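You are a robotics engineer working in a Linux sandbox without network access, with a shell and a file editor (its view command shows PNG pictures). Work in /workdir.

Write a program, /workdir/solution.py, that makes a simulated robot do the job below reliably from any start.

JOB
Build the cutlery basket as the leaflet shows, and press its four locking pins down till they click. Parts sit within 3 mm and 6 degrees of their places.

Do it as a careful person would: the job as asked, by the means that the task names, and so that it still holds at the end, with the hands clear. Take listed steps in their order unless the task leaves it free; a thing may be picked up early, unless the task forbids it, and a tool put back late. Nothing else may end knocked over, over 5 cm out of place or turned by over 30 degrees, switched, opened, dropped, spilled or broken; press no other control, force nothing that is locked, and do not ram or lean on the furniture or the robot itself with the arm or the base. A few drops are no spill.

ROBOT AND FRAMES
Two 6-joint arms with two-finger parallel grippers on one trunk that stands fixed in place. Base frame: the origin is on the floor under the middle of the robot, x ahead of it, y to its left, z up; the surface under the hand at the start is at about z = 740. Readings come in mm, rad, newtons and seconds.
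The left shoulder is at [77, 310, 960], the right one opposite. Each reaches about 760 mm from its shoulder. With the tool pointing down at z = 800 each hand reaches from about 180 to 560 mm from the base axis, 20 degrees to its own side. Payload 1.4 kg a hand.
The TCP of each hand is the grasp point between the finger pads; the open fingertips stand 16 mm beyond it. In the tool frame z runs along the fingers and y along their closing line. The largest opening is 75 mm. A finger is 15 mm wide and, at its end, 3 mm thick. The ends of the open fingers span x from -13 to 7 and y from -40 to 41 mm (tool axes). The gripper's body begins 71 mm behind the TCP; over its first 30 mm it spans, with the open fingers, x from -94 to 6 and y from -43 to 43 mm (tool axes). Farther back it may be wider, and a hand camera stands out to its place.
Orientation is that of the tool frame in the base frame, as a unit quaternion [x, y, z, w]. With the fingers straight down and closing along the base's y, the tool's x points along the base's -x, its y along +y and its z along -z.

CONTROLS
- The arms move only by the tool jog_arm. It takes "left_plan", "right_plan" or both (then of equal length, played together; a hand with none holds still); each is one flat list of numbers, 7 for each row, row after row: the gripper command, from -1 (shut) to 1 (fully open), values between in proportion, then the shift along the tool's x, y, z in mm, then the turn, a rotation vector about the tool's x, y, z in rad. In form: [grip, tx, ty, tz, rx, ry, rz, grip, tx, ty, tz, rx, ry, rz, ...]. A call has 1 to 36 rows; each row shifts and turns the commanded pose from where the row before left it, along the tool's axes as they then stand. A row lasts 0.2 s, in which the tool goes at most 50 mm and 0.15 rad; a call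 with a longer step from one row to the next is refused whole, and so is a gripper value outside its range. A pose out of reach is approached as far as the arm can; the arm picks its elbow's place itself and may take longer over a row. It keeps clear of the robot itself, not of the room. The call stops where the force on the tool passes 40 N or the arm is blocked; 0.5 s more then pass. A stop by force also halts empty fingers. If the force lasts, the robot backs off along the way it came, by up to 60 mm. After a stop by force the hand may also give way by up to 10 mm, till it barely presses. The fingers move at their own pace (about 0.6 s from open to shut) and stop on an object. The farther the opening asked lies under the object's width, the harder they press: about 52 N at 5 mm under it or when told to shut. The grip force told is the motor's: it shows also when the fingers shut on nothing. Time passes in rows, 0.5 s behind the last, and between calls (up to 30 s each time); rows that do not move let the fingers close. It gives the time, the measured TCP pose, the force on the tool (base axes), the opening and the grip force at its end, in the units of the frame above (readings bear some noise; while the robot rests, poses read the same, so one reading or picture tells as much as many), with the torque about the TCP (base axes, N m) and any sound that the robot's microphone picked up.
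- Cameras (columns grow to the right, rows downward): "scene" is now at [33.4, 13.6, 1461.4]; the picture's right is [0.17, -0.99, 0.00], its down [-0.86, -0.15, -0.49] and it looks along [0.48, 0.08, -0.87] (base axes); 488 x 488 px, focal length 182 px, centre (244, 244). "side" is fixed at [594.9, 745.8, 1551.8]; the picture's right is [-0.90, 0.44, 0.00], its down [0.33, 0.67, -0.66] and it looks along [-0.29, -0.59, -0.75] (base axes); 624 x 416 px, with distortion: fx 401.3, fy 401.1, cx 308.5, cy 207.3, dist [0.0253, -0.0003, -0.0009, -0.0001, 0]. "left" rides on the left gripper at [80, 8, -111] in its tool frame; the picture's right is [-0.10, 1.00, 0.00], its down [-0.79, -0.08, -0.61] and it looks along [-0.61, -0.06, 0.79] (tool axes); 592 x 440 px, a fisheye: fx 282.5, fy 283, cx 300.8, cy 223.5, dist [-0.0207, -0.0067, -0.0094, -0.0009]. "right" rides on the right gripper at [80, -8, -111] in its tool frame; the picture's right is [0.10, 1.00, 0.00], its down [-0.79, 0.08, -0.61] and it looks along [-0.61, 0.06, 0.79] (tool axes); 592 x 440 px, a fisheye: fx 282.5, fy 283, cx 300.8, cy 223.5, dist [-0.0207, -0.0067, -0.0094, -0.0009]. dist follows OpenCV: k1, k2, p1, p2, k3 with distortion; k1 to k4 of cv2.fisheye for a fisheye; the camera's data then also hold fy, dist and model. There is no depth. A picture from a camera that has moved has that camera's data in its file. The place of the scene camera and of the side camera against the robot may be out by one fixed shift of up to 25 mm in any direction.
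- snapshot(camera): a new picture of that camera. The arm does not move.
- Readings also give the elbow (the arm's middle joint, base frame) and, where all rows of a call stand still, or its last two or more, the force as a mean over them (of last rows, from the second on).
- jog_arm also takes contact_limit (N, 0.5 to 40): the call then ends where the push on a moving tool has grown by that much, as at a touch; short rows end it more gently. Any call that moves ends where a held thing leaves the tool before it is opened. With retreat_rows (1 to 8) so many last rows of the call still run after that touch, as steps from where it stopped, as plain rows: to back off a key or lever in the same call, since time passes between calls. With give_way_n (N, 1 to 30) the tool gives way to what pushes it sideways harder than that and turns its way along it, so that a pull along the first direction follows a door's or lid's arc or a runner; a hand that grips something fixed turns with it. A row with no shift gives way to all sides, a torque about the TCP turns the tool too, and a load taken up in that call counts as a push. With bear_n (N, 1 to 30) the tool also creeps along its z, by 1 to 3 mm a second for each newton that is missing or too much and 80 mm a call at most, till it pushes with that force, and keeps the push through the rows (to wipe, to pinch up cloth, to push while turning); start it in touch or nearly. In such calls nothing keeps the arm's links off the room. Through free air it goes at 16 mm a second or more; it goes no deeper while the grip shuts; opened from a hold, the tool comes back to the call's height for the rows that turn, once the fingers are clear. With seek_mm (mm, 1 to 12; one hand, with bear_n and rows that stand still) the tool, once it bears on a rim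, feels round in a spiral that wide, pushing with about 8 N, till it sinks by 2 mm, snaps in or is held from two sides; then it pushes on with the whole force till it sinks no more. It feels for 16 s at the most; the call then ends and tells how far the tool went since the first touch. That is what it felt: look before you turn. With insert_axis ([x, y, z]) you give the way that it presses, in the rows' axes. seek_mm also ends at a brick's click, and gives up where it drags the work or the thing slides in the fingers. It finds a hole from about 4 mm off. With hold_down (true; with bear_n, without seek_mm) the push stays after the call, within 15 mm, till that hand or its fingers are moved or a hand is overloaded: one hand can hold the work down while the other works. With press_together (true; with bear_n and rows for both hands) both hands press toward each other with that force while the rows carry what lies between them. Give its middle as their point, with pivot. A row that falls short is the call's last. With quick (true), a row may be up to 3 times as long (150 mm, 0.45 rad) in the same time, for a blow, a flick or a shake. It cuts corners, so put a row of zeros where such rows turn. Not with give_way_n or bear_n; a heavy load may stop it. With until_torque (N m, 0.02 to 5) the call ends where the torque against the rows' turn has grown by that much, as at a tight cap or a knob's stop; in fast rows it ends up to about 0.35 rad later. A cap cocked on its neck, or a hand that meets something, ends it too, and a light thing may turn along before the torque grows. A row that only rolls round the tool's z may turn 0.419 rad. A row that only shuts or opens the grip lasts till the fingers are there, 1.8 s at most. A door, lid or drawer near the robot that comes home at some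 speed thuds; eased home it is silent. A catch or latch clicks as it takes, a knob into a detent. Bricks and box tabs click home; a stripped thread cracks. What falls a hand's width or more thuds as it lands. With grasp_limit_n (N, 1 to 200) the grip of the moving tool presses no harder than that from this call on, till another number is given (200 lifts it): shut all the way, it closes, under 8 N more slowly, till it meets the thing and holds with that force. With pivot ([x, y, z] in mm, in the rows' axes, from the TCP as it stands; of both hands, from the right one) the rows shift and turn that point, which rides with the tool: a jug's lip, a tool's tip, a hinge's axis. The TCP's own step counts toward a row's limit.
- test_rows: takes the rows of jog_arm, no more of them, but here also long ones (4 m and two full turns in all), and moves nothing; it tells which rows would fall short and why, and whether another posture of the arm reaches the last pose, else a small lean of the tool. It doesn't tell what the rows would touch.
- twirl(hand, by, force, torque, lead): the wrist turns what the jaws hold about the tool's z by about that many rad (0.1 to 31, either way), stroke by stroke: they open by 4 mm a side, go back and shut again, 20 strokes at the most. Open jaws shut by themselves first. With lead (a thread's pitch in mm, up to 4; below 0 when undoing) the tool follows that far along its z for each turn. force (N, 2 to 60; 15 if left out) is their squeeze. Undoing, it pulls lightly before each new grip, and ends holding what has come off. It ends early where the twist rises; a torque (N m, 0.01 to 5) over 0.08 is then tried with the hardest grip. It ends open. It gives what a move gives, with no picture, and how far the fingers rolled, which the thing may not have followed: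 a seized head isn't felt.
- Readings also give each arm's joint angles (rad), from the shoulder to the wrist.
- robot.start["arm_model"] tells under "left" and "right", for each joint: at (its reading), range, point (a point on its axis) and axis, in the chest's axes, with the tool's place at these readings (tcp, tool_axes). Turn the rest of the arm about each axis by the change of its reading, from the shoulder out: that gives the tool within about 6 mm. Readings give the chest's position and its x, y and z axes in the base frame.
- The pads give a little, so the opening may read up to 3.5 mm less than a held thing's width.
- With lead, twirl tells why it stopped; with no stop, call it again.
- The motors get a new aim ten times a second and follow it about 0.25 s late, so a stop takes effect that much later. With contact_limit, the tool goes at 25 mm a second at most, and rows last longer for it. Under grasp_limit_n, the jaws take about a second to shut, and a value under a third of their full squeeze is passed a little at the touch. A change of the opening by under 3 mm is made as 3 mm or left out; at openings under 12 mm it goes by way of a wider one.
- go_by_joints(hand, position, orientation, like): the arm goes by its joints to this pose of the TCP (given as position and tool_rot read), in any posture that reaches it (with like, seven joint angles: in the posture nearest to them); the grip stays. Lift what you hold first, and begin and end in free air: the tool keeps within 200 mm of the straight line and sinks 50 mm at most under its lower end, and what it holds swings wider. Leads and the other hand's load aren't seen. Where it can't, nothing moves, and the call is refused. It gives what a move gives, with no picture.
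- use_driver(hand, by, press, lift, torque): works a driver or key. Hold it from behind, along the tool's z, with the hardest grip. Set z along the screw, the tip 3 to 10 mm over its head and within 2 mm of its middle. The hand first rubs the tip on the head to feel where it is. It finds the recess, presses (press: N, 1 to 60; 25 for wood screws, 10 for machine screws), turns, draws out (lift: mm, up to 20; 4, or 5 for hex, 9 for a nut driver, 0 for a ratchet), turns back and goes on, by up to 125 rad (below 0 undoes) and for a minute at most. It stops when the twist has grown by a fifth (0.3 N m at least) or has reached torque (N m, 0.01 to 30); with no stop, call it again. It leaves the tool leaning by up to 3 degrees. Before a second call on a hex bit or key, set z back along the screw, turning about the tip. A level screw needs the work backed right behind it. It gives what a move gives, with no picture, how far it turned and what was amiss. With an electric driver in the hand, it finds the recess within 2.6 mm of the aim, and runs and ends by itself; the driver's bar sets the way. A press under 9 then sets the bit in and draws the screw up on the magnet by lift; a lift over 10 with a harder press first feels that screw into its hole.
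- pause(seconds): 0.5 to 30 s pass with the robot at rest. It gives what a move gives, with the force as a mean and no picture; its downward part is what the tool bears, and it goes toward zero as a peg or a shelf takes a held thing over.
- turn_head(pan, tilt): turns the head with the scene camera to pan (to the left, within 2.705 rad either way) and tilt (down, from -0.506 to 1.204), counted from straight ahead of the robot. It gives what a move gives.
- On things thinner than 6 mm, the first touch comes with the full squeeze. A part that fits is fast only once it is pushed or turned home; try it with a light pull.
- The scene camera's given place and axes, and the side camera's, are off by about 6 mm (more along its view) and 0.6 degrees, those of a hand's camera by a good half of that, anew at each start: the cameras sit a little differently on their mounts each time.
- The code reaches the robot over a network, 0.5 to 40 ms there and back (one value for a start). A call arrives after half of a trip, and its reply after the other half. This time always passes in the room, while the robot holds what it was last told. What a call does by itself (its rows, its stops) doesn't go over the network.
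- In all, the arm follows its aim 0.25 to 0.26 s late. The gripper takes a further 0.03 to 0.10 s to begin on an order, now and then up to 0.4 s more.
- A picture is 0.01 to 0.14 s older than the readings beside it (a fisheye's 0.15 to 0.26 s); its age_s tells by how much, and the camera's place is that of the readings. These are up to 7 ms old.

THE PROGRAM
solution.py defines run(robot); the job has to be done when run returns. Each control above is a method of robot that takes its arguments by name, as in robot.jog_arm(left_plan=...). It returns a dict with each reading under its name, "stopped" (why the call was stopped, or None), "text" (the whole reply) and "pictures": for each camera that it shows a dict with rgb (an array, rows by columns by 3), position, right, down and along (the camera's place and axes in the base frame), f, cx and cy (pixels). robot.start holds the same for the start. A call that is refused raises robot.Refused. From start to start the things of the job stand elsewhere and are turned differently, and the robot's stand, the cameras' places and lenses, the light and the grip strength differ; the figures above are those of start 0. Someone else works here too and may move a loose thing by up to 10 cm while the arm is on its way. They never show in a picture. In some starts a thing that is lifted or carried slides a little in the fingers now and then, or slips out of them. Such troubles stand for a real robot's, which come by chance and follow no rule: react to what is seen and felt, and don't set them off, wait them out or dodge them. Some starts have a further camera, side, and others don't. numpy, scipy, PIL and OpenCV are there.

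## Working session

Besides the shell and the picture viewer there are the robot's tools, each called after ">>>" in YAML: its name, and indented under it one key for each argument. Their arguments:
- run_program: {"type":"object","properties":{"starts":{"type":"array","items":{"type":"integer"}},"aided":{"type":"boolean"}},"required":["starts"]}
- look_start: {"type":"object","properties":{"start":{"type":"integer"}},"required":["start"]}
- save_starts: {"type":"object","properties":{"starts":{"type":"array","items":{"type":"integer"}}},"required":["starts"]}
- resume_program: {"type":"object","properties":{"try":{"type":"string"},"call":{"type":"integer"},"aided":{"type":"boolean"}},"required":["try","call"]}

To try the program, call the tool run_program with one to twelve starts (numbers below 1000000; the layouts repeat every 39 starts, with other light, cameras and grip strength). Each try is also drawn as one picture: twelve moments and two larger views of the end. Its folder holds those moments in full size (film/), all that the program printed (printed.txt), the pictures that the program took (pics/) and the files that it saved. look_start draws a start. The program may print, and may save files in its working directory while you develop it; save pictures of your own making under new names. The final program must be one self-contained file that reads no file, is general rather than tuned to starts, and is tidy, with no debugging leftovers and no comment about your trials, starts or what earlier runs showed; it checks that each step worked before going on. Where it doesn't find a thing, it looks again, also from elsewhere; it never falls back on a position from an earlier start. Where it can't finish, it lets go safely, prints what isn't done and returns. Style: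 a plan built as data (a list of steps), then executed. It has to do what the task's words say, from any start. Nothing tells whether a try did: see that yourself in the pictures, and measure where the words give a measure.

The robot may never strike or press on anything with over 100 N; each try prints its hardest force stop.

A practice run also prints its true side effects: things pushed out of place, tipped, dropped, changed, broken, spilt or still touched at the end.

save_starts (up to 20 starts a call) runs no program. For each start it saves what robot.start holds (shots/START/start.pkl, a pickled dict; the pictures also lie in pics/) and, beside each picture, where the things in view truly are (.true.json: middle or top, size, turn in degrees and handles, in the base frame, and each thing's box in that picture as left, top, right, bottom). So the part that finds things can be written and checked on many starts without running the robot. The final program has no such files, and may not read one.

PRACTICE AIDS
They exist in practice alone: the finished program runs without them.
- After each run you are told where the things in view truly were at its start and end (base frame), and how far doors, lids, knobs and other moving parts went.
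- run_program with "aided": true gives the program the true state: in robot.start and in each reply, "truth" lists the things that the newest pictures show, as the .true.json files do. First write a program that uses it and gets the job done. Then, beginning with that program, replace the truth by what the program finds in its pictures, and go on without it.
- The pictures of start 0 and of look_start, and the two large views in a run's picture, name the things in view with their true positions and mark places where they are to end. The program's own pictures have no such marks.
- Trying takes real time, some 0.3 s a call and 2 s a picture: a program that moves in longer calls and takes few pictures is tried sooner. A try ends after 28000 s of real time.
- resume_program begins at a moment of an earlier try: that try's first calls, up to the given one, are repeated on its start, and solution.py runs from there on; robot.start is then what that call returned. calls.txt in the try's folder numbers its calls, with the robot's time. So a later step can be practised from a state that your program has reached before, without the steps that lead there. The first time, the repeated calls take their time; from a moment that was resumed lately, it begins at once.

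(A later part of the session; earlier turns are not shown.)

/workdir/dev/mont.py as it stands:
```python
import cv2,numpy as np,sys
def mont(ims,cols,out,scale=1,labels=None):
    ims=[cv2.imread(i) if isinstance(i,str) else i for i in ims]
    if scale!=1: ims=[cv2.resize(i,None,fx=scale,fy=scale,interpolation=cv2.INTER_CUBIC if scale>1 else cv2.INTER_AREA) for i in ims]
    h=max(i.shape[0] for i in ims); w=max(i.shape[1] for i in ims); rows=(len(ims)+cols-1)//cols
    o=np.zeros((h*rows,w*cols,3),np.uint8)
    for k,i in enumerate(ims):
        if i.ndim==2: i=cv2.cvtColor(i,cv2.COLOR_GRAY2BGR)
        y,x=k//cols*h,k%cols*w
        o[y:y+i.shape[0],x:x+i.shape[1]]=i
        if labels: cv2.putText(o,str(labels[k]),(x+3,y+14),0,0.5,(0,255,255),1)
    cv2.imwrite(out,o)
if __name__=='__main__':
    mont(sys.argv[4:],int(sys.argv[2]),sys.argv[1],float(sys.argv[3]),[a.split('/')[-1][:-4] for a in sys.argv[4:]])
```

```bash
cd /workdir/runs/023_start49; awk '/DROP/{f=1} f' log.txt | grep -v "  run 0\|grip 32" | cut -c1-230 | head -110
```

```text
[229|119] DROP long divider 2 0.68 [402.8  -2.1 841.8]
[229|119] PRINT Setback: dropped for the test
[230|120]   grip 36 35.6
[233|123] SEEK long divider [402.9  -2.5 842.3]
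[244|126]   v44 r lo:88/0.89 
[247|128]   v45 r lo:88/0.89 
[251|130]   v46 r lo:88/0.89 
[254|132]   v47 r lo:88/0.89 le:29/0.98(2.7) 
[254|132]   sweep long divider 0 False [403.   -2.5 842.3] 0.09
[254|132]   sweep long divider 0 False [403.   -2.5 842.3] 0.09
[259|134]   v48 r lo:88/0.89 
[263|136]   v49 r lo:88/0.89 
[272|139]   v50 l lo:88/0.89 
[276|141]   v51 l lo:88/0.89 
[279|143]   v52 l lo:88/0.89 
[279|143]   flat [(0.89, [418.0, 52.0, 823.0], [-0.05, -1.0, -0.04])]
[279|143] POSTS [([426.0, -60.0, 745.0], 4), ([418.0, 52.0, 823.0], 88)]
[279|143] FOUND long divider [417.9  52.3 822.9]
[279|143] SEEK post [ 496.2 -348.9  739.9]
[295|146]   v53 r pi:38/0.95(1.9) lo:0/0.00! 
[298|148]   v54 r pi:38/0.95(2.2) lo:0/0.00! le:46/0.75(2.9) 
[298|148]   sweep post 0 False [ 496.2 -348.9  739.9] 0.17
[303|150]   v55 r lo:0/0.00! 
[307|152]   v56 r lo:25/0.97(1.5) 
[310|154]   v57 r lo:0/0.00! 
[313|156]   v58 r pi:38/0.96(1.6) lo:0/0.00! le:29/0.87(2.5) 
[316|158]   v59 r pi:38/0.97(1.6) pi:31/0.88(2.2) lo:0/0.00! 
[316|158]   loose [(0.98, [657.0, -405.0, 776.0]), (0.96, [367.0, -329.0, 764.0]), (0.95, [395.0, -377.0, 785.0]), (0.92, [504.0, -249.0, 776.0]), (0.51, [341.0, -283.0, 757.0])]
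[316|158] POSTS [([657.0, -405.0, 776.0], 0), ([367.0, -329.0, 764.0], 67), ([395.0, -377.0, 785.0], 0), ([504.0, -249.0, 776.0], 0)]
[316|158] FOUND post [ 657.5 -404.1  775.7]
[316|158] TAKE long divider left cost 7.6 at [417.3  52.  822.6] tool z [-0.12, -0.19, -0.97] phi -180 grip [101.4  -7.9  50.8] 66.64999999999999 q [ 0.7  0.3  2.1  0.7  1.3 -1.6]
[339|161]   v60 l ba:189/0.59(3.7) lo:107/0.86(1.9) t-e [ 0.5  0.3 -0.2] tilt 93
[341|163]   v61 l ba:159/0.55(1.4) ra:88/0.72(2.3) lo:91/0.88 t-e [ 0.4  0.3 -0.1] tilt 93
[346|164]   run 22 [ 0.1 -1.5 -0.1] 
[347|165]   grip 0 62.7
[349|166] PASS long divider left [400.   0. 900.]
[354|168]   v62 l ba:167/0.59(3.2) lo*:59/0.81 le:47/0.85(1.8) po:77/0.75(2.0) t-e [ 1.3 -0.3 -1.6] tilt 31
[354|168] TAKE long divider right cost 4.5 at [395.6   3.  926.6] tool z [0.05, 0.58, -0.81] phi -15 grip [-4.5  0.  69. ] 24.0 q [0.4 0.4 1.4 0.9 1.  0.3]
[359|170]   v63 r ba:215/0.83(1.4) lo*:74/0.82 po:35/0.83(2.2) t-e [ 0.6  0.3 -0.6] tilt 31
[362|172]   v64 r ba:208/0.85 lo*:82/0.80 t-e [ 1.   0.3 -0.5] tilt 31
[364|174]   v65 r ba:200/0.85 lo*:74/0.86 t-e [ 0.1  0.5 -1.5] tilt 31
[369|175]   run 22 [ 0.3  0.1 -0.1] 
[370|176]   grip 0 3.6
[371|177]   grip 66.64999999999999 66.7
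[373|178] FIT long divider seat [358.4 -60.2 744.7] basket
[383|181]   v66 r ba:268/0.87(1.2) lo*:27/0.82 sh:28/0.42! rel [ 0.5  0.8 98.9][ 0.5 -0.2 99. ] sd [0.6 2.6 4.2] in [13.7 -0.2 68.2] t-e [ 0.6 -0.1 -0.9] tilt 0
[386|183]   v67 r ba:250/0.87(1.0) lo*:27/0.84 rel [ 0.5  0.3 78.8][ 0.5  1.2 79.1] sd [0.5 2.5 3.7] in [13.1 -0.1 68.4] t-e [ 0.1 -0.1  0.1] tilt 1
[388|185]   v68 r ba:248/0.86 lo*:27/0.81 rel [-1.3 -0.3 73.7][-1.3 -0.5 73.7] sd [0.5 2.3 3.4] in [13.  -0.1 68.4] t-e [ 0.8 -0.3 -0.7] tilt 1
[391|187]   v69 r ba:244/0.87 lo*:27/0.79 rel [ 0.9 -0.3 71.1][ 0.9  0.1 71.1] sd [0.4 2.3 3.2] in [12.9 -0.1 68.4] t-e [ 0.1 -0.5 -0. ] tilt 1
[394|189]   v70 r ba:247/0.88 lo*:27/0.78 rel [-1.8 -0.4 72. ][-1.8 -1.3 71.3] sd [0.4 2.2 3. ] in [13.  -0.  68.4] t-e [ 0.4 -0.9 -0.6] tilt 1
[396|191]   v71 r ba:251/0.86 lo*:27/0.84 rel [ 1.2 -1.9 75.4][ 1.2 -1.7 75.3] sd [0.4 2.2 2.9] in [13.  -0.  68.3] t-e [ 0.6  0.2 -0.3] tilt 1
[402|193]   v72 l ba:265/0.60(1.1) lo:46/0.06! lo*:128/0.77 rel [ 0.5 -0.7 76.8][ 0.5 -0.  73.1] sd [0.4 0.4 0.5] in [13.4  0.  68. ] t-e [ 1.  -0.6 -0.9] tilt 1
[405|194]   run 10 [ 0.2 -0.1 -0.2] [ 0.7 -0.1  0.4]
[407|195]   push 3 [356.9 -61.  795.8] F [0.4 1.2 0.2]
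[407|196]   v73 r ba:229/0.87 lo*:27/0.73 rel [-0.9  0.2 51.7][-0.9  0.2 50.7] sd [0.3 1.  1.3] in [13.3  0.  68. ] t-e [ 0.5  0.2 -0.2] tilt 0
[407|197]   v74 l ba:305/0.57 lo*:114/0.83 rel [-0.8  0.2 51.8][-0.8  0.2 50. ] sd [0.3 0.4 0.4] in [13.5  0.  68.3] t-e [ 0.6 -0.   0.2] tilt 0
[408|198]   push 3 [356.9 -61.  795.3] F [0.8 0.6 0. ]
[412|200]   push 6 [357.1 -60.7 744.5] F [ 0.5  0.2 10.6]
[413|201]   push 0 [357.6 -60.7 745.3] F [-1.4 -0.9  5.8]
[414|202]   grip 24.0 24.4
[416|204]   v75 l ba:344/0.66 lo:55/0.71 rel [ 0.3 -0.8  0.5][ 0.3 -0.   0.9] sd [0.6 0.3 0.7]  t-e [-0.4 -0.8  0.3] tilt 0
[416|205]   v76 r ba:212/0.84(1.1) lo:98/0.71 rel [ 0.4 -0.3  0.9][0.4 0.2 1.3] sd [0.3 0.3 0.5]  t-e [ 0. -1. -0.] tilt 0
[416|205]   passed
[416|205] TAKE short divider left cost 2.8 at [490.1 298.8 745.3] tool z [0.5, 0.06, -0.86] phi -30 grip [-5.6  0.  67.7] 24.0 q [0.  0.5 2.  0.1 1.6 0.2]
[428|208]   v77 l sh:72/0.94 
[430|210]   v78 l sh:70/0.96 
[434|211]   run 22 [ 0.3 -0.8 -0.2] 
[436|212]   grip 0 3.0
[438|213] FIT short divider seat [ 392.7 -126.7  744.7] basket
[443|215]   v79 l ba:241/0.81 ra:218/0.85(2.0) sh*:35/0.85 rel [  3.    1.8 102.6][  3.    3.2 101.8] sd [1.4 0.4 2.3] in [28.8  0.2 61.8] t-e [ 1.4 -0.  -0.1] tilt 1
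[446|217]   v80 l ba:259/0.77(1.4) sh*:33/0.94 rel [-4.8  1.  75.9][-4.8 -1.3 75.3] sd [1.  0.3 2. ] in [28.9  0.3 61.8] t-e [ 1.2 -1.  -0.5] tilt 0
[449|219]   v81 l ba:249/0.78 sh*:33/0.97 rel [-0.3 -0.6 74.6][-0.3  0.1 74.6] sd [0.9 0.3 1.9] in [28.7  0.3 61.8] t-e [ 0.8 -0.3 -0.5] tilt 0
[453|221]   v82 r ba:198/0.76(2.2) sh*:63/0.93 rel [ 0.1 -0.6 74.3][ 0.1 -0.2 74.7] sd [0.3 0.3 0.4] in [28.5  0.2 61.7] t-e [ 1.4 -0.2 -0.4] tilt 0
[456|222]   run 10 [ 1.  -0.8  6.2] [ 1.  -0.7  7.3]
[458|223]   push 3 [ 389.9 -126.4  794. ] F [ 2.7 -3.2 -0.4]
[458|224]   v83 l ba:252/0.74 sh*:27/0.89 rel [-0.9  0.3 49.8][-0.9  1.1 49. ] sd [0.7 0.3 1. ] in [28.6  0.2 61.7] t-e [ 1.1 -0.2 -0.3] tilt 1
[458|225]   v84 r ba:196/0.77 sh*:64/0.91 rel [-0.9  0.3 50.1][-0.9  1.1 48.6] sd [0.3 0.2 0.4] in [28.7  0.2 61.6] t-e [ 1.  -0.2 -0.2] tilt 1
[459|226]   push 3 [ 390.4 -126.7  792.9] F [ 1.9 -2.6 -0.5]
[463|228]   push 6 [ 391.1 -127.7  775.7] F [-6.2  1.2 19. ]
[464|229]   push 0 [ 391.9 -127.2  777.2] F [-6.6  1.7 12.9]
[466|230]   grip 24.0 24.1
[468|232]   v85 r ba:191/0.76 sh:60/0.79 rel [ 0.7 -0.1 30.6][ 0.4  0.4 41.7] sd [0.3 0.4 0.7]  t-e [-0.3 -0.4  0. ] tilt 4
[468|233]   v86 l ba:238/0.62(1.3) lo:82/0.35! sh:64/0.43 rel [ 0.8  0.3 30.1][ 0.4  0.4 42. ] sd [0.3 0.3 0.5]  t-e [-0.  -0.7  0.2] tilt 4
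[468|233] PRESS short divider [ 392.6 -127.3  780.7] 42.0
[468|233]   stance right [0.18, 0.1, -0.98]
[479|236]   v87 r ba:315/0.85(1.6) lo:84/0.05! sh:64/0.77 rel [ 0.7  0.3 31.4][ 0.4  0.4 42.2] sd [0.4 0.3 0.9]  t-e [-0.2 -0.4 -0.6] tilt 4
[481|237]   grip 0 0.0
[488|240]   run 5 [-1.4 -0.1 -2. ] 
[490|241]   push 9 [ 463.8 -129.6  854.6] F [ 0.7 -1.   7.7]
[492|243]   push 9 [ 457.3 -136.8  835.8] F [ 2.2 -2.9  5.5]
[495|245]   push 9 [ 459.5 -139.7  823.9] F [-0.2 -4.1 14.9]
[498|247]   push 14 [ 459.4 -139.7  822. ] F [-0.7 -4.  17.4]
[501|249]   push 0 [ 456.  -146.3  811.9] F [-0.2 -5.2  6.3]
[504|251]   grip 40 39.9
[504|252]   TRUEMOVE cutlery basket [393. -61. 775.] [389. -50. 775.]
[504|252]   RECON basket [-3.7 10.6  0.1]
[504|252]   v88 r ba:294/0.76 sh:52/0.22! rel [ 0.6  0.2 -7.9][0.3 0.3 2.9] sd [ 0.9  0.6 12.6]  t-e [ 3.3  1.6 46.7] tilt 6
[504|252] PRINT Setback: the short divider isn't where it was
[505|253]   grip 40 39.9
[508|256] SEEK short divider [ 390.2 -116.7  742.2]
[513|258]   TRUEMOVE cutlery basket [389. -50. 775.] [386. -45. 775.]
[513|258]   v89 r sh:52/0.22! rel [ 0.6  0.2 -7.9][0.3 0.3 2.9] sd [ 0.9  0.6 12.6]  t-e [ 4.3  1.6 46.7] tilt 6
[518|260]   v90 r sh:52/0.22! le:30/0.93(4.5) rel [ 0.6  0.2 -7.9][0.3 0.3 2.9] sd [ 0.9  0.6 12.6]  t-e [ 4.3  1.6 46.7] tilt 6
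[518|260]   sweep short divider 0 True [ 386.3 -112.9  789.7] 0.84
[518|260] FOUND short divider [ 387.2 -116.3  789.6]
[518|260] PRESS short divider [ 387.2 -116.3  789.6] 54.9
[518|260]   stance right [0.0, 0.0, -1.0]
[521|262]   v91 r ba:346/0.87(4.8) ra:207/0.91(4.1) lo:54/0.37! sh:38/0.92(3.5) rel [ 2.4 -0.5 39.9][ 1.6 -1.  58.1] sd [0.4 0.4 2.8]  t-e [ 1.4 -0.4 -4.8] tilt 6
[523|263]   grip 0 0.0
[530|266]   run 5 [-0.5 -0.7 -0.9] 
```

```bash
cd /workdir/runs/023_start49; python3 ../../dev/mont.py /tmp/m.png 2 1 v075.jpg v076.jpg v079.jpg v085.jpg v086.jpg v087.jpg; grep -n "FIT\|TAKE" log.txt | cut -c1-200 | head -14
```

```text
12:[33|18] TAKE basket right cost 1.8 at [471.  -74.5 740.1] tool z [0.0, -0.0, -1.0] phi 0 grip [-37.  100.7  58. ] 36 q [ 0.7  0.6  1.8  0.7  1.5 -0.9]
23:[82|32] TAKE long divider left cost 1.9 at [502.  209.2 745.2] tool z [0.25, 0.04, -0.97] phi -15 grip [-16.5   0.   69. ] 24.0 q [0.2 0.7 1.6 0.6 1.6 0.4]
29:[103|40] FIT long divider seat [427.  -61.2 744.2] basket
93:[212|111] TAKE long divider left cost 1.7 at [507.5 164.  745.6] tool z [0.26, 0.04, -0.97] phi -15 grip [-4.5  0.  69. ] 24.0 q [0.3 0.8 1.4 0.7 1.7 0.4]
99:[226|118] FIT long divider seat [358.2 -60.2 744.7] basket
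131:[316|158] TAKE long divider left cost 7.6 at [417.3  52.  822.6] tool z [-0.12, -0.19, -0.97] phi -180 grip [101.4  -7.9  50.8] 66.64999999999999 q [ 0.7  0.3  2.1  0.7  1.3 -1.6]
139:[354|168] TAKE long divider right cost 4.5 at [395.6   3.  926.6] tool z [0.05, 0.58, -0.81] phi -15 grip [-4.5  0.  69. ] 24.0 q [0.4 0.4 1.4 0.9 1.  0.3]
148:[373|178] FIT long divider seat [358.4 -60.2 744.7] basket
172:[416|205] TAKE short divider left cost 2.8 at [490.1 298.8 745.3] tool z [0.5, 0.06, -0.86] phi -30 grip [-5.6  0.  67.7] 24.0 q [0.  0.5 2.  0.1 1.6 0.2]
178:[438|213] FIT short divider seat [ 392.7 -126.7  744.7] basket
```

View /tmp/m.png

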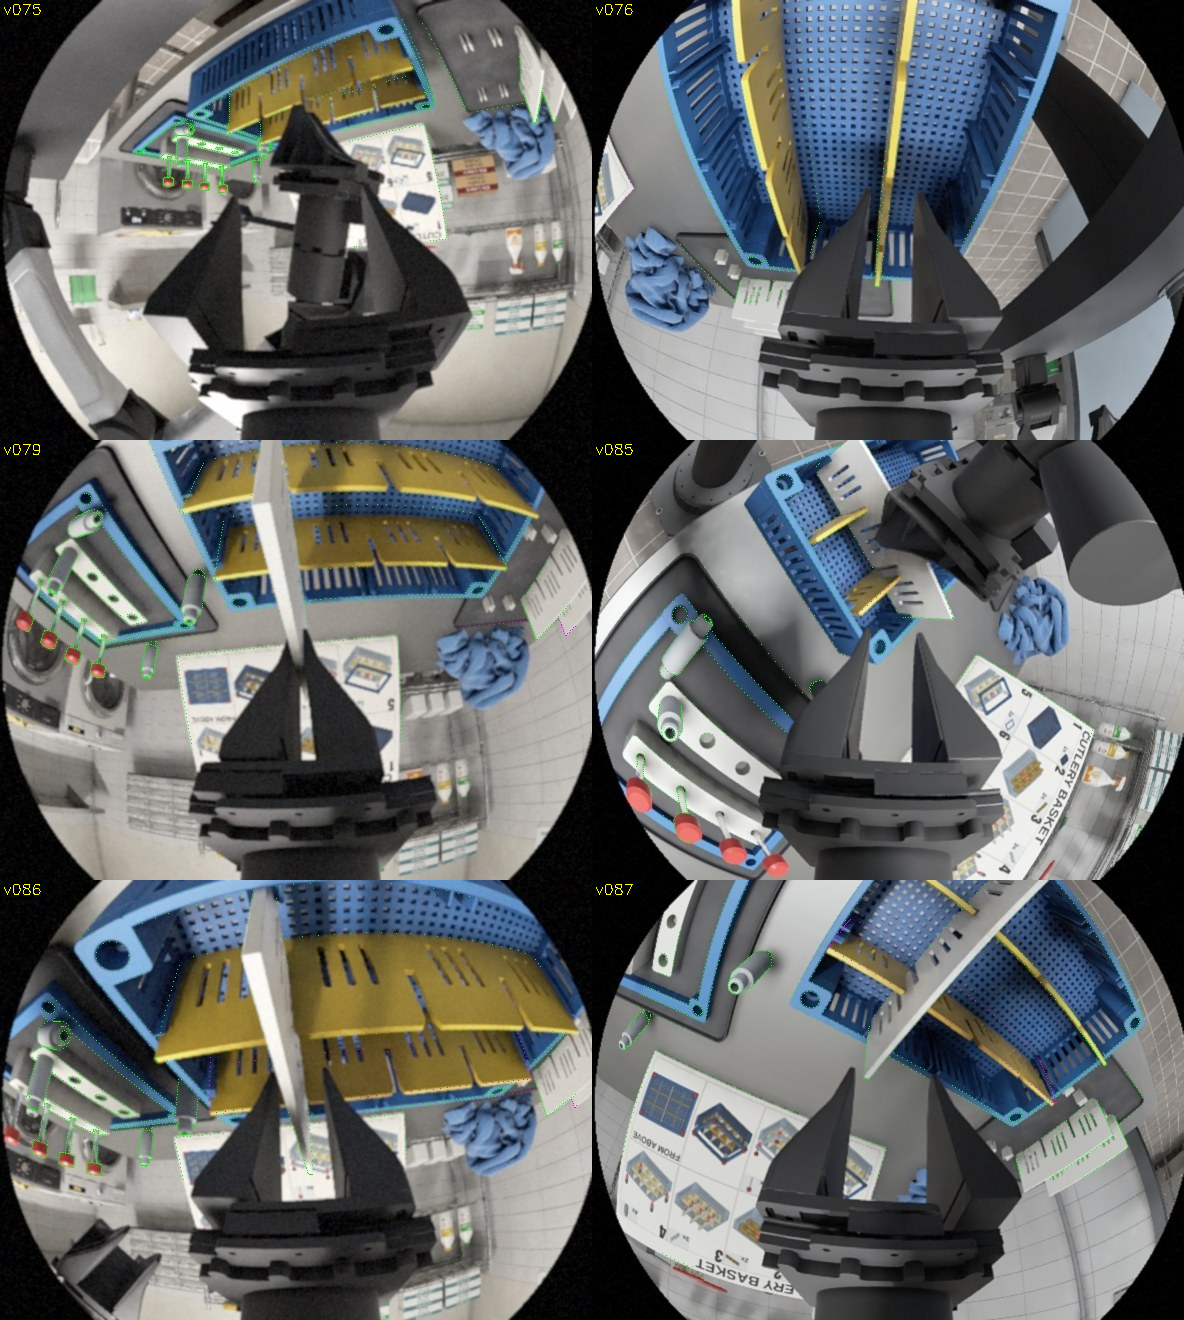

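```bash
cd /workdir/runs/023_start49; sed -n 23,93p log.txt | cut -c1-230
```

```text
[82|32] TAKE long divider left cost 1.9 at [502.  209.2 745.2] tool z [0.25, 0.04, -0.97] phi -15 grip [-16.5   0.   69. ] 24.0 q [0.2 0.7 1.6 0.6 1.6 0.4]
[93|35]   v12 l ba:110/0.59(3.1) lo:86/0.79(1.6) le:64/0.94(5.0) 
[96|36]   run 0 [ 0.5 -0.6 -0.5] 
[96|37]   v13 l ba:107/0.58(2.0) lo:95/0.81(1.6) 
[100|38]   run 22 [-0.8 -0.8  1. ] 
[101|39]   grip 0 3.3
[103|40] FIT long divider seat [427.  -61.2 744.2] basket
[109|42]   v14 l ba:289/0.71 lo*:26/0.38! le:82/0.95(1.8) rel [-5.5  2.4 96.9][-5.5  3.9 92.6] sd [2.  3.  5.5] in [ 2.5  0.  69.6] t-e [ -0.4   2.1 -19.8] tilt 6
[112|43]   run 0 [ 2.2 -3.1  3.4] [ 3.9 -3.1  6.9]
[112|44]   v15 l ba:271/0.71(3.0) lo*:27/0.19! rel [-1.4 -4.2 75.1][-1.4 -8.  70.7] sd [2.  3.  5.5] in [ 2.5  0.  69.6] t-e [ -0.4   2.2 -19.9] tilt 6
[114|45]   run 0 [ 0.1 -1.7 -1.8] [-2.2 -1.7 -0.3]
[114|46]   v16 l ba:273/0.69(1.2) lo*:27/0.30! rel [-1.6 -1.5 81.1][-1.6  0.1 79.2] sd [2.  3.  5.6] in [ 2.5  0.  69.6] t-e [ -0.6   2.6 -20.1] tilt 6
[117|47]   run 0 [ 2.1 -2.4  0.3] [ 0.3 -2.5  2.9]
[117|48]   v17 l ba:267/0.72 lo*:26/0.33! rel [-2.7 -3.  73.7][-2.7 -0.7 71.5] sd [2.  3.  5.6] in [ 2.5  0.  69.6] t-e [ -0.3   2.5 -20.6] tilt 6
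[119|49]   run 0 [-1.   2.6  3.5] [-0.5  2.6  1.1]
[119|50]   v18 l ba:261/0.70 lo*:25/0.42! rel [ 2.3  0.  71.5][ 2.3 -0.4 73.8] sd [2.  3.  5.6] in [ 2.5  0.  69.6] t-e [  0.1   1.8 -20.7] tilt 5
[122|51]   run 0 [-2.   2.8 -6.2] [-1.1  2.8 -8.9]
[122|52]   v19 l ba:268/0.70 lo*:26/0.42! rel [ 2.7  1.1 81.5][ 2.7  0.4 84.1] sd [2.  3.  5.6] in [ 2.5  0.  69.6] t-e [  0.4   2.2 -19.8] tilt 5
[130|54]   v20 r ba:165/0.69(3.1) lo*:73/0.09! sh:30/0.44! sh:35/0.20! sh:30/0.32! rel [ 2.6  2.  81.4][ 2.6  1.1 84.5] sd [2.1 3.1 5.6] in [ 2.5  0.  69.6] t-e [ -0.5   1.  -20. ] tilt 5
[133|55]   run 10 [ 0.4  2.2 -7.2] [-0.3  2.2 -8.6]
[134|56]   push 3 [426.8 -62.5 802.7] F [ 0.8 -3.2  3.3]
[134|57]   v21 l ba:253/0.71 lo*:23/0.32! rel [ 3.  -0.3 57.9][ 3.  -0.9 60. ] sd [2.  3.1 5.8] in [ 2.5  0.  69.6] t-e [  0.5   6.5 -21. ] tilt 12
[134|58]   v22 r ba:160/0.71 lo*:55/0.09! sh:30/0.45! sh:35/0.23! sh:30/0.32! le:40/0.85(1.6) rel [ 3.2 -0.3 57.8][ 3.2 -1.  60. ] sd [2.  3.1 5.8] in [ 2.5  0.  69.6] t-e [  0.6   6.7 -20.9] tilt 12
[136|60]   v23 r ba:165/0.71 lo*:65/0.12! sh:30/0.34! sh:35/0.22! sh:29/0.29! rel [-0.9 -1.5 84.2][-0.9 -2.1 83.8] sd [2.3 3.9 7.1] in [ 2.5  0.  69.6] t-e [ -0.7   6.9 -20. ] tilt 13
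[139|61]   run 0 [0.5 0.2 4.4] [1.1 0.2 6.5]
[139|62]   RECON long divider [ -6.7  15.3 -21.6]
[139|62]   v24 l ba:267/0.73(1.4) lo*:42/0.96(1.2) rel [-12.2  -8.2  82.2][-19.7  -9.3  19.5] sd [0.8 8.8 6.4] in [23.7 -6.7 87.4] t-e [ 4.  -1.2  2.4] tilt 13
[142|63]   run 0 [-0.4 -2.5  2.9] [-2.4 -2.2  4.2]
[142|64]   v25 l ba:272/0.64(1.3) lo*:45/0.69(1.9) rel [-2.4 -0.6 73.5][-2.5  0.7 68.3] sd [0.4 8.6 6.1] in [25.3 -6.9 88.4] t-e [2.7 0.1 5.1] tilt 5
[144|65]   run 0 [ 0.7 -0.8  1.6] [-0.  -0.6  2.3]
[144|66]   v26 l ba:274/0.63 lo*:45/0.64(1.0) rel [-1.7 -1.6 75.5][-1.7 -0.9 71.4] sd [0.3 8.5 5.7] in [26.2 -7.  88.8] t-e [ 3.  -0.3  5.5] tilt 5
[147|67]   run 0 [ 1.4 -0.5 -0.9] [ 0.3 -0.3  0.1]
[147|68]   v27 l ba:274/0.64 lo*:45/0.66 rel [-0.6 -2.5 73.6][-0.6 -1.6 71.9] sd [0.3 8.5 5.4] in [26.4 -7.1 88.8] t-e [ 3.8 -0.5  6.3] tilt 5
[150|69]   run 0 [ 0.7 -0.9 -0.4] [ 0.4 -0.7  0.2]
[150|70]   v28 l ba:275/0.63 lo*:45/0.70 rel [-1.  -1.2 73.6][-1.  -1.4 71.9] sd [0.3 8.5 5.1] in [26.8 -7.2 89. ] t-e [ 3.  -0.9  6.2] tilt 5
[154|71]   run 10 [-0.9  1.9 -3.4] [ 0.6  1.8 -6.7]
[155|72]   push 3 [426.8 -61.5 803.7] F [-0.5  1.3  6.1]
[155|73]   v29 l ba:269/0.67(1.1) lo*:46/0.64(1.5) rel [ 0.2  0.5 60.4][ 0.2 -0.7 59.4] sd [0.4 8.5 4.9] in [28.  -7.4 88.7] t-e [4.  0.2 6.1] tilt 5
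[155|74]   v30 r ba:160/0.71 lo*:63/0.35! sh:30/0.42! sh:36/0.26! sh:27/0.36! rel [ 0.8  0.8 60.4][ 0.8 -0.9 59.3] sd [0.4 8.5 4.9] in [28.  -7.4 88.7] t-e [3.9 0.8 6.1] tilt 5
[157|76]   v31 r ba:165/0.70 lo*:68/0.52(4.4) sh:30/0.35! sh:36/0.25! sh:27/0.33! rel [-3.7 -4.7 86.3][-3.7 -7.  84.7] sd [1.  0.6 0.8] in [28.  -7.1 85. ] t-e [3.4 0.3 0.5] tilt 4
[160|77]   run 0 [-1.5  1.3 -0.5] [-0.5  1.3 -1. ]
[160|78]   v32 l ba:270/0.63(1.2) pi:27/0.45! lo*:43/0.71 rel [ 1.2  0.4 80.3][ 1.2 -1.  80.4] sd [0.4 0.7 0.9] in [27.6 -7.6 84.7] t-e [ 4.  -1.   2.6] tilt 5
[163|79]   run 0 [-0.8 -0.8  1. ] [-1.  -0.8  0.2]
[163|80]   v33 l ba:269/0.65 lo*:43/0.70 rel [-0.8  0.8 72.4][-0.9  1.6 72.7] sd [0.3 0.8 0.9] in [27.6 -7.7 84.9] t-e [ 3.7 -1.1  2.4] tilt 6
[165|81]   run 0 [ 1.  -1.2 -1. ] [ 1.1 -1.2 -0.7]
[165|82]   v34 l ba:271/0.64 lo*:43/0.70 rel [-1.  -0.5 73.4][-1.  -0.6 73.4] sd [0.3 0.8 0.9] in [27.6 -7.7 85. ] t-e [ 3.5 -1.2  2.6] tilt 6
[168|83]   run 0 [0.2 0.1 0.9] [0.4 0.1 1.4]
[168|84]   v35 l ba:270/0.64 lo*:43/0.73 rel [ 0.6  0.6 72.3][ 0.6  0.4 72.1] sd [0.3 0.8 0.9] in [27.6 -7.7 85.1] t-e [ 3.3 -1.6  2.8] tilt 5
[172|85]   run 10 [-0.4 -0.3 -2. ] [-1.1 -0.3 -1.5]
[173|86]   push 3 [427.8 -57.9 793.2] F [ 0.5 -0.8  0.2]
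[173|87]   v36 l ba:269/0.66 lo*:43/0.77 rel [-3.   1.4 50.5][-3.   1.  46.9] sd [0.4 1.2 1.5] in [27.8 -7.8 85.3] t-e [ 4.2 -1.6  3.3] tilt 5
[173|88]   v37 r ba:160/0.70 lo*:59/0.33! sh:31/0.41! sh:36/0.31! sh:27/0.32! rel [-2.5  1.7 50.4][-2.5  0.8 47. ] sd [0.3 1.2 1.5] in [27.8 -7.8 85.3] t-e [ 4.2 -1.2  3.3] tilt 5
[174|89]   push 3 [428.2 -57.7 792.9] F [-0.1 -1.1  0.5]
[178|91]   push 6 [430.1 -59.5 740.7] F [ 0.7 -0.1 10.3]
[180|92]   push 0 [431.1 -60.7 742.2] F [0.5 1.2 6.1]
[181|93]   grip 24.0 23.8
[183|95]   v38 r ba:251/0.71(1.6) lo:77/0.37! sh:37/0.34! sh:27/0.39! rel [ 0.  0. -0.][ 0.  0. -0.] sd [0.6 0.4 3. ]  t-e [10.8 -1.4  1. ] tilt 6
[183|96]   v39 l ba:249/0.65(3.2) lo:75/0.52 rel [-0.   0.9  2.7][-0.   1.5  1. ] sd [0.4 0.4 2.4]  t-e [ 7.5 -1.2 -0.9] tilt 6
[183|96] PRESS long divider [426.5 -59.  746.6] 2.7
[183|96]   stance left [0.18, -0.1, -0.98]
[194|99]   v40 l ba:341/0.66(2.0) ra:156/0.77(2.4) lo:84/0.48 rel [-0.1  0.9  2.2][-0.1  1.8  1.5] sd [0.5 0.4 1. ]  t-e [ 7.  -1.5 -0.8] tilt 6
[195|100]   grip 0 0.0
[198|101]   run 0 [-2.1  2.  -1.9] 
[200|102]   run 0 [-1.6  0.5 -0.6] 
[203|103]   run 5 [-1.1  0.8 -2.9] 
[204|104]   push 9 [429.7  43.  821.9] F [ 0.2 -0.1 11.8]
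[206|106]   push 14 [429.7  43.6 822.1] F [ 1.3 -1.8 12.3]
[209|108]   push 0 [430.1  42.6 823.3] F [-1.6  0.5  5.6]
[212|110]   grip 40 39.9
[212|111]   v41 l ba:340/0.67(1.2) lo:86/0.47(1.9) rel [-0.2  1.2  1.6][-0.2  2.   1.3] sd [0.7 0.5 1.2]  t-e [ 7.7 -1.6 -0.4] tilt 7
[212|111] TAKE long divider left cost 1.7 at [507.5 164.  745.6] tool z [0.26, 0.04, -0.97] phi -15 grip [-4.5  0.  69. ] 24.0 q [0.3 0.8 1.4 0.7 1.7 0.4]
```

```bash
cd /workdir; sed -n 1,175p src/b_models.py
```

```text
# ---------------------------------------------------------------- the things' shapes

BLUE, YELLOW, RED, WHITE, GREY, STEEL, DARK = range(7)
ASLANT, SQUARELY = 0.12, 0.8

BASKET_HALF, BASKET_HIGH, FLOOR = np.array([140.0, 105.0]), 70.0, 4.0
WALL, RIBBED_WALL = 6.0, 8.7
CORNERS = combos((-126, 126), (-91, 91))
LONG_SLOTS, SHORT_SLOTS = (-33.2, 33.2), (-67.25, 0.0, 67.25)
LONG_HALF, SHORT_HALF, DIVIDER_HIGH, DIVIDER_THICK, NOTCH = 133.0, 98.0, 76.0, 4.0, 5.0
RAIL_HIGH, RAIL_BAR = 14.0, 15.5
POST_LONG, POST_RADIUS, SPIGOT_RADIUS, BORE_RADIUS = 71.0, 11.4, 7.5, 4.0
SPIGOT = 12.5
SHOULDER_AT = POST_LONG / 2 - SPIGOT
PIN_LONG, PIN_RADIUS, HEAD_RADIUS, HEAD_HIGH = 98.0, 3.5, 11.8, 15.5
TRAY_HALF, TRAY_FLOOR, TRAY_RIM = np.array([170.4, 135.5]), 4.0, 11.0
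RACK_HALF, RACK_HOLES = 93.7, (-75.0, -25.0, 25.0, 75.0)
POST_RACK_Y, POST_RACK_HIGH, PIN_RACK_Y, PIN_RACK_HIGH = 27.5, 21.0, -27.0, 44.0
CLIP_ROWS = (-90.0, -45.0, 0.0, 45.0, 90.0)
LEAFLET_WIDE, LEAFLET_HIGH, LEAFLET_LEAN = 420.0, 297.0, 30 * DEG


class Shape:
    """Boxes and upright cylinders that fill a thing, and points on its edges.

    An edge point holds its place, its tangent, the normals of the two faces that meet
    there, its colour, and for a crease, which also shows where it is no outline, how
    squarely the first face, the brighter one, has to be seen."""

    def __init__(self, colour):
        self.colour = colour
        self.solids = np.zeros((0, 8))
        self.edges = np.zeros((0, 14))
        self.barrels = []

    def solid(self, low, high, round_=False, colour=None):
        low, high = np.minimum(low, high), np.maximum(low, high)
        row = [*(low + high) / 2, *(high - low) / 2, round_, self.colour if colour is None else colour]
        self.solids = np.vstack([self.solids, row])

    def _add(self, places, tangents, first, second, colour, crease):
        columns = np.broadcast_arrays(places, tangents, first, second)
        tags = np.tile([self.colour if colour is None else colour, crease], (len(places), 1))
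        self.edges = np.vstack([self.edges, np.hstack([*columns, tags])])

    def line(self, a, b, first, second, step=5.0, colour=None, crease=0.0):
        a, b = np.array(a, float), np.array(b, float)
        count = max(1, round(norm(b - a) / step))
        shares = (np.arange(count) + 0.5)[:, None] / count
        self._add(a + shares * (b - a), unit(b - a), first, second, colour, crease)

    def ring(self, centre, radius, first=Z, hole=False, count=16, colour=None, crease=0.0):
        angles = np.arange(count) * 2 * np.pi / count
        out = np.stack([np.cos(angles), np.sin(angles), 0 * angles], -1)
        self._add(centre + radius * out, np.cross(Z, out), first, -out if hole else out, colour, crease)

    def oblong(self, centre, half, first=Z, hole=False, cut=(5, 5), **look):
        for sign, (out, run, k) in itertools.product((-1, 1), ((X, Y, 0), (Y, X, 1))):
            middle, reach = centre + sign * half[k] * out, (half[1 - k] - cut[k]) * run
            self.line(middle - reach, middle + reach, first, out * (-sign if hole else sign), **look)

    def barrel(self, low, high, radius, xy=(0, 0), colour=None, step=4.0, fill=True):
        colour = self.colour if colour is None else colour
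        count = max(1, round((high - low - 2) / step))
        heights = low + 1 + (np.arange(count) + 0.5) / count * (high - low - 2)
        self.barrels += [(*xy, z, radius, colour) for z in heights]
        if fill:
            self.solid((xy[0] - radius, xy[1] - radius, low), (xy[0] + radius, xy[1] + radius, high), True, colour)

    def balls(self):
        """Balls (x, y, z, radius) that roughly fill the shape."""
        balls = []
        for row in self.solids:
            radius = row[3:6].min()
            spans = [np.linspace(-half, half, 1 + int(np.ceil(half / 11))) for half in row[3:6] - radius]
            balls += [(*place, radius) for place in row[:3] + combos(*spans)]
        return np.array(balls)

    def outline(self, eye):
        """The edge points that show from a place, each with the way out of its face."""
        place, tangent, first, second = (self.edges[:, i:i + 3] for i in (0, 3, 6, 9))
        sight = unit(eye - place)
        a, b = dot(first, sight), dot(second, sight)
        crease = self.edges[:, 13] > 0
        shows = np.where(crease, a > self.edges[:, 13], (a * b < 0) | ((np.minimum(a, b) < 0.03) & (np.maximum(a, b) > 0)))
        out = np.where((a > b)[:, None] | crease[:, None], second, first)
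        rows = np.hstack([place, tangent, out, self.edges[:, 12:13], (crease & (b > 0))[:, None]])[shows]
        if self.barrels:
            barrels = np.array(self.barrels)
            away = (eye - barrels[:, :3]) * [1, 1, 0]
            cos = np.minimum(barrels[:, 3] / (norm(away) + 1e-9), 1)[:, None]
            for sign in (-1, 1):
                out = cos * unit(away) + sign * np.sqrt(1 - cos ** 2) * np.cross(Z, unit(away))
                sides = np.hstack([barrels[:, :3] + barrels[:, 3:4] * out, Z + 0 * out, out, barrels[:, 4:], 0 * cos])
                rows = np.vstack([rows, sides[cos[:, 0] < 0.9]])
        return rows


def frame_shape(high, wall):
    """What basket and rail share: four walls, and corner blocks with a hole in each."""
    shape = Shape(BLUE)
    x, y = BASKET_HALF
    for sign in (-1, 1):
        shape.solid((-112, sign * (y - wall), 0), (112, sign * y, high))
        shape.solid((sign * (x - wall), -77, 0), (sign * x, 77, high))
    shape.oblong(high * Z, BASKET_HALF, crease=ASLANT)
    shape.oblong(high * Z, BASKET_HALF - wall, hole=True, cut=(30 - wall, 30 - wall), crease=ASLANT)
    for corner in CORNERS:
        sx, sy = np.sign(corner)
        shape.solid((*corner - 14, 0), (*corner + 14, high))
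        shape.ring((*corner, high), 7.45, hole=True, crease=ASLANT)
        shape.line((sx * 112, sy * 81, high), (sx * 112, sy * (y - wall - 1), high), Z, -sx * X, 4, crease=ASLANT)
        shape.line((sx * 116, sy * 77, high), (sx * (x - wall - 1), sy * 77, high), Z, -sy * Y, 4, crease=ASLANT)
    return shape


def basket_shape():
    shape = frame_shape(BASKET_HIGH, WALL)
    shape.solid((*-BASKET_HALF, 0), (*BASKET_HALF, FLOOR))
    shape.oblong(0.7 * Z, BASKET_HALF - 0.5, -Z, step=10)
    for corner in CORNERS:
        shape.barrel(0, BASKET_HIGH, 5, np.sign(corner) * (BASKET_HALF - 5), step=6, fill=False)
    return shape


def divider_shape(half, colour, notches, mouth, vents):
    """The notches reach from the middle to their mouths' height; the vents come in threes."""
    shape, thick = Shape(colour), DIVIDER_THICK / 2
    shape.solid((-half, -thick, 0), (half, thick, DIVIDER_HIGH))
    ends = [-half, *(x + side * 5 for x in notches for side in (-1, 1) if mouth), half]
    slits = [(x, NOTCH / 2, DIVIDER_HIGH / 2, abs(mouth - 8)) for x in notches] + [(x + step, 2, 13, 47) for x in vents for step in (-12, 0, 12)]
    for sign in (-1, 1):
        for (x, wide, a, b), side in itertools.product(slits, (-1, 1)):
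            shape.line((x + side * wide, sign * thick, a), (x + side * wide, sign * thick, b), sign * Y, -side * X, 12, crease=SQUARELY)
        for a, b in zip(ends[::2], ends[1::2]):
            shape.line((a + 2, sign * thick, DIVIDER_HIGH), (b - 2, sign * thick, DIVIDER_HIGH), Z, sign * Y, 6)
        shape.line((-half + 4, sign * thick, 0), (half - 4, sign * thick, 0), -Z, sign * Y, 10)
        for end in (-1, 1):
            shape.line((end * half, sign * thick, 4), (end * half, sign * thick, DIVIDER_HIGH - 2), end * X, sign * Y, 4)
        shape.line((sign * half, -1.2, DIVIDER_HIGH), (sign * half, 1.2, DIVIDER_HIGH), Z, sign * X, 0.6)
    return shape


def post_shape():
    """The origin is at the middle."""
    shape = Shape(GREY)
    end = POST_LONG / 2
    shape.barrel(-SHOULDER_AT, SHOULDER_AT, POST_RADIUS, step=3)
    shape.solid((-SPIGOT_RADIUS, -SPIGOT_RADIUS, 1 - end), (SPIGOT_RADIUS, SPIGOT_RADIUS, end - 1), True)
    for sign in (-1, 1):
        shape.barrel(*sorted((sign * SHOULDER_AT, sign * (end - 2))), SPIGOT_RADIUS, step=2.5, fill=False)
        shape.ring(sign * SHOULDER_AT * Z, POST_RADIUS, sign * Z, count=20)
        shape.ring(sign * (end - 1) * Z, SPIGOT_RADIUS - 0.6, sign * Z)
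        shape.ring(sign * end * Z, BORE_RADIUS, sign * Z, hole=True, count=12, crease=ASLANT)
    return shape


def pin_shape():
    """The origin is at the tip."""
    shape = Shape(RED)
    neck = PIN_LONG - HEAD_HIGH
    shape.barrel(2, neck, PIN_RADIUS, colour=STEEL, step=3)
    shape.barrel(neck, PIN_LONG - 2, HEAD_RADIUS, step=2.5)
    shape.ring(neck * Z, HEAD_RADIUS, -Z, count=28)
    shape.ring((PIN_LONG - 2) * Z, HEAD_RADIUS, count=28)
    shape.ring(0.7 * Z, PIN_RADIUS - 0.7, -Z, count=12, colour=STEEL)
    return shape


def tray_shape(racks):
    shape = Shape(DARK)
    x, y = TRAY_HALF
    shape.solid((-x, -y, 0), (x, y, TRAY_FLOOR))
    for sign in (-1, 1):
        shape.solid((-x, sign * (y - 4), 0), (x, sign * y, TRAY_RIM))
```

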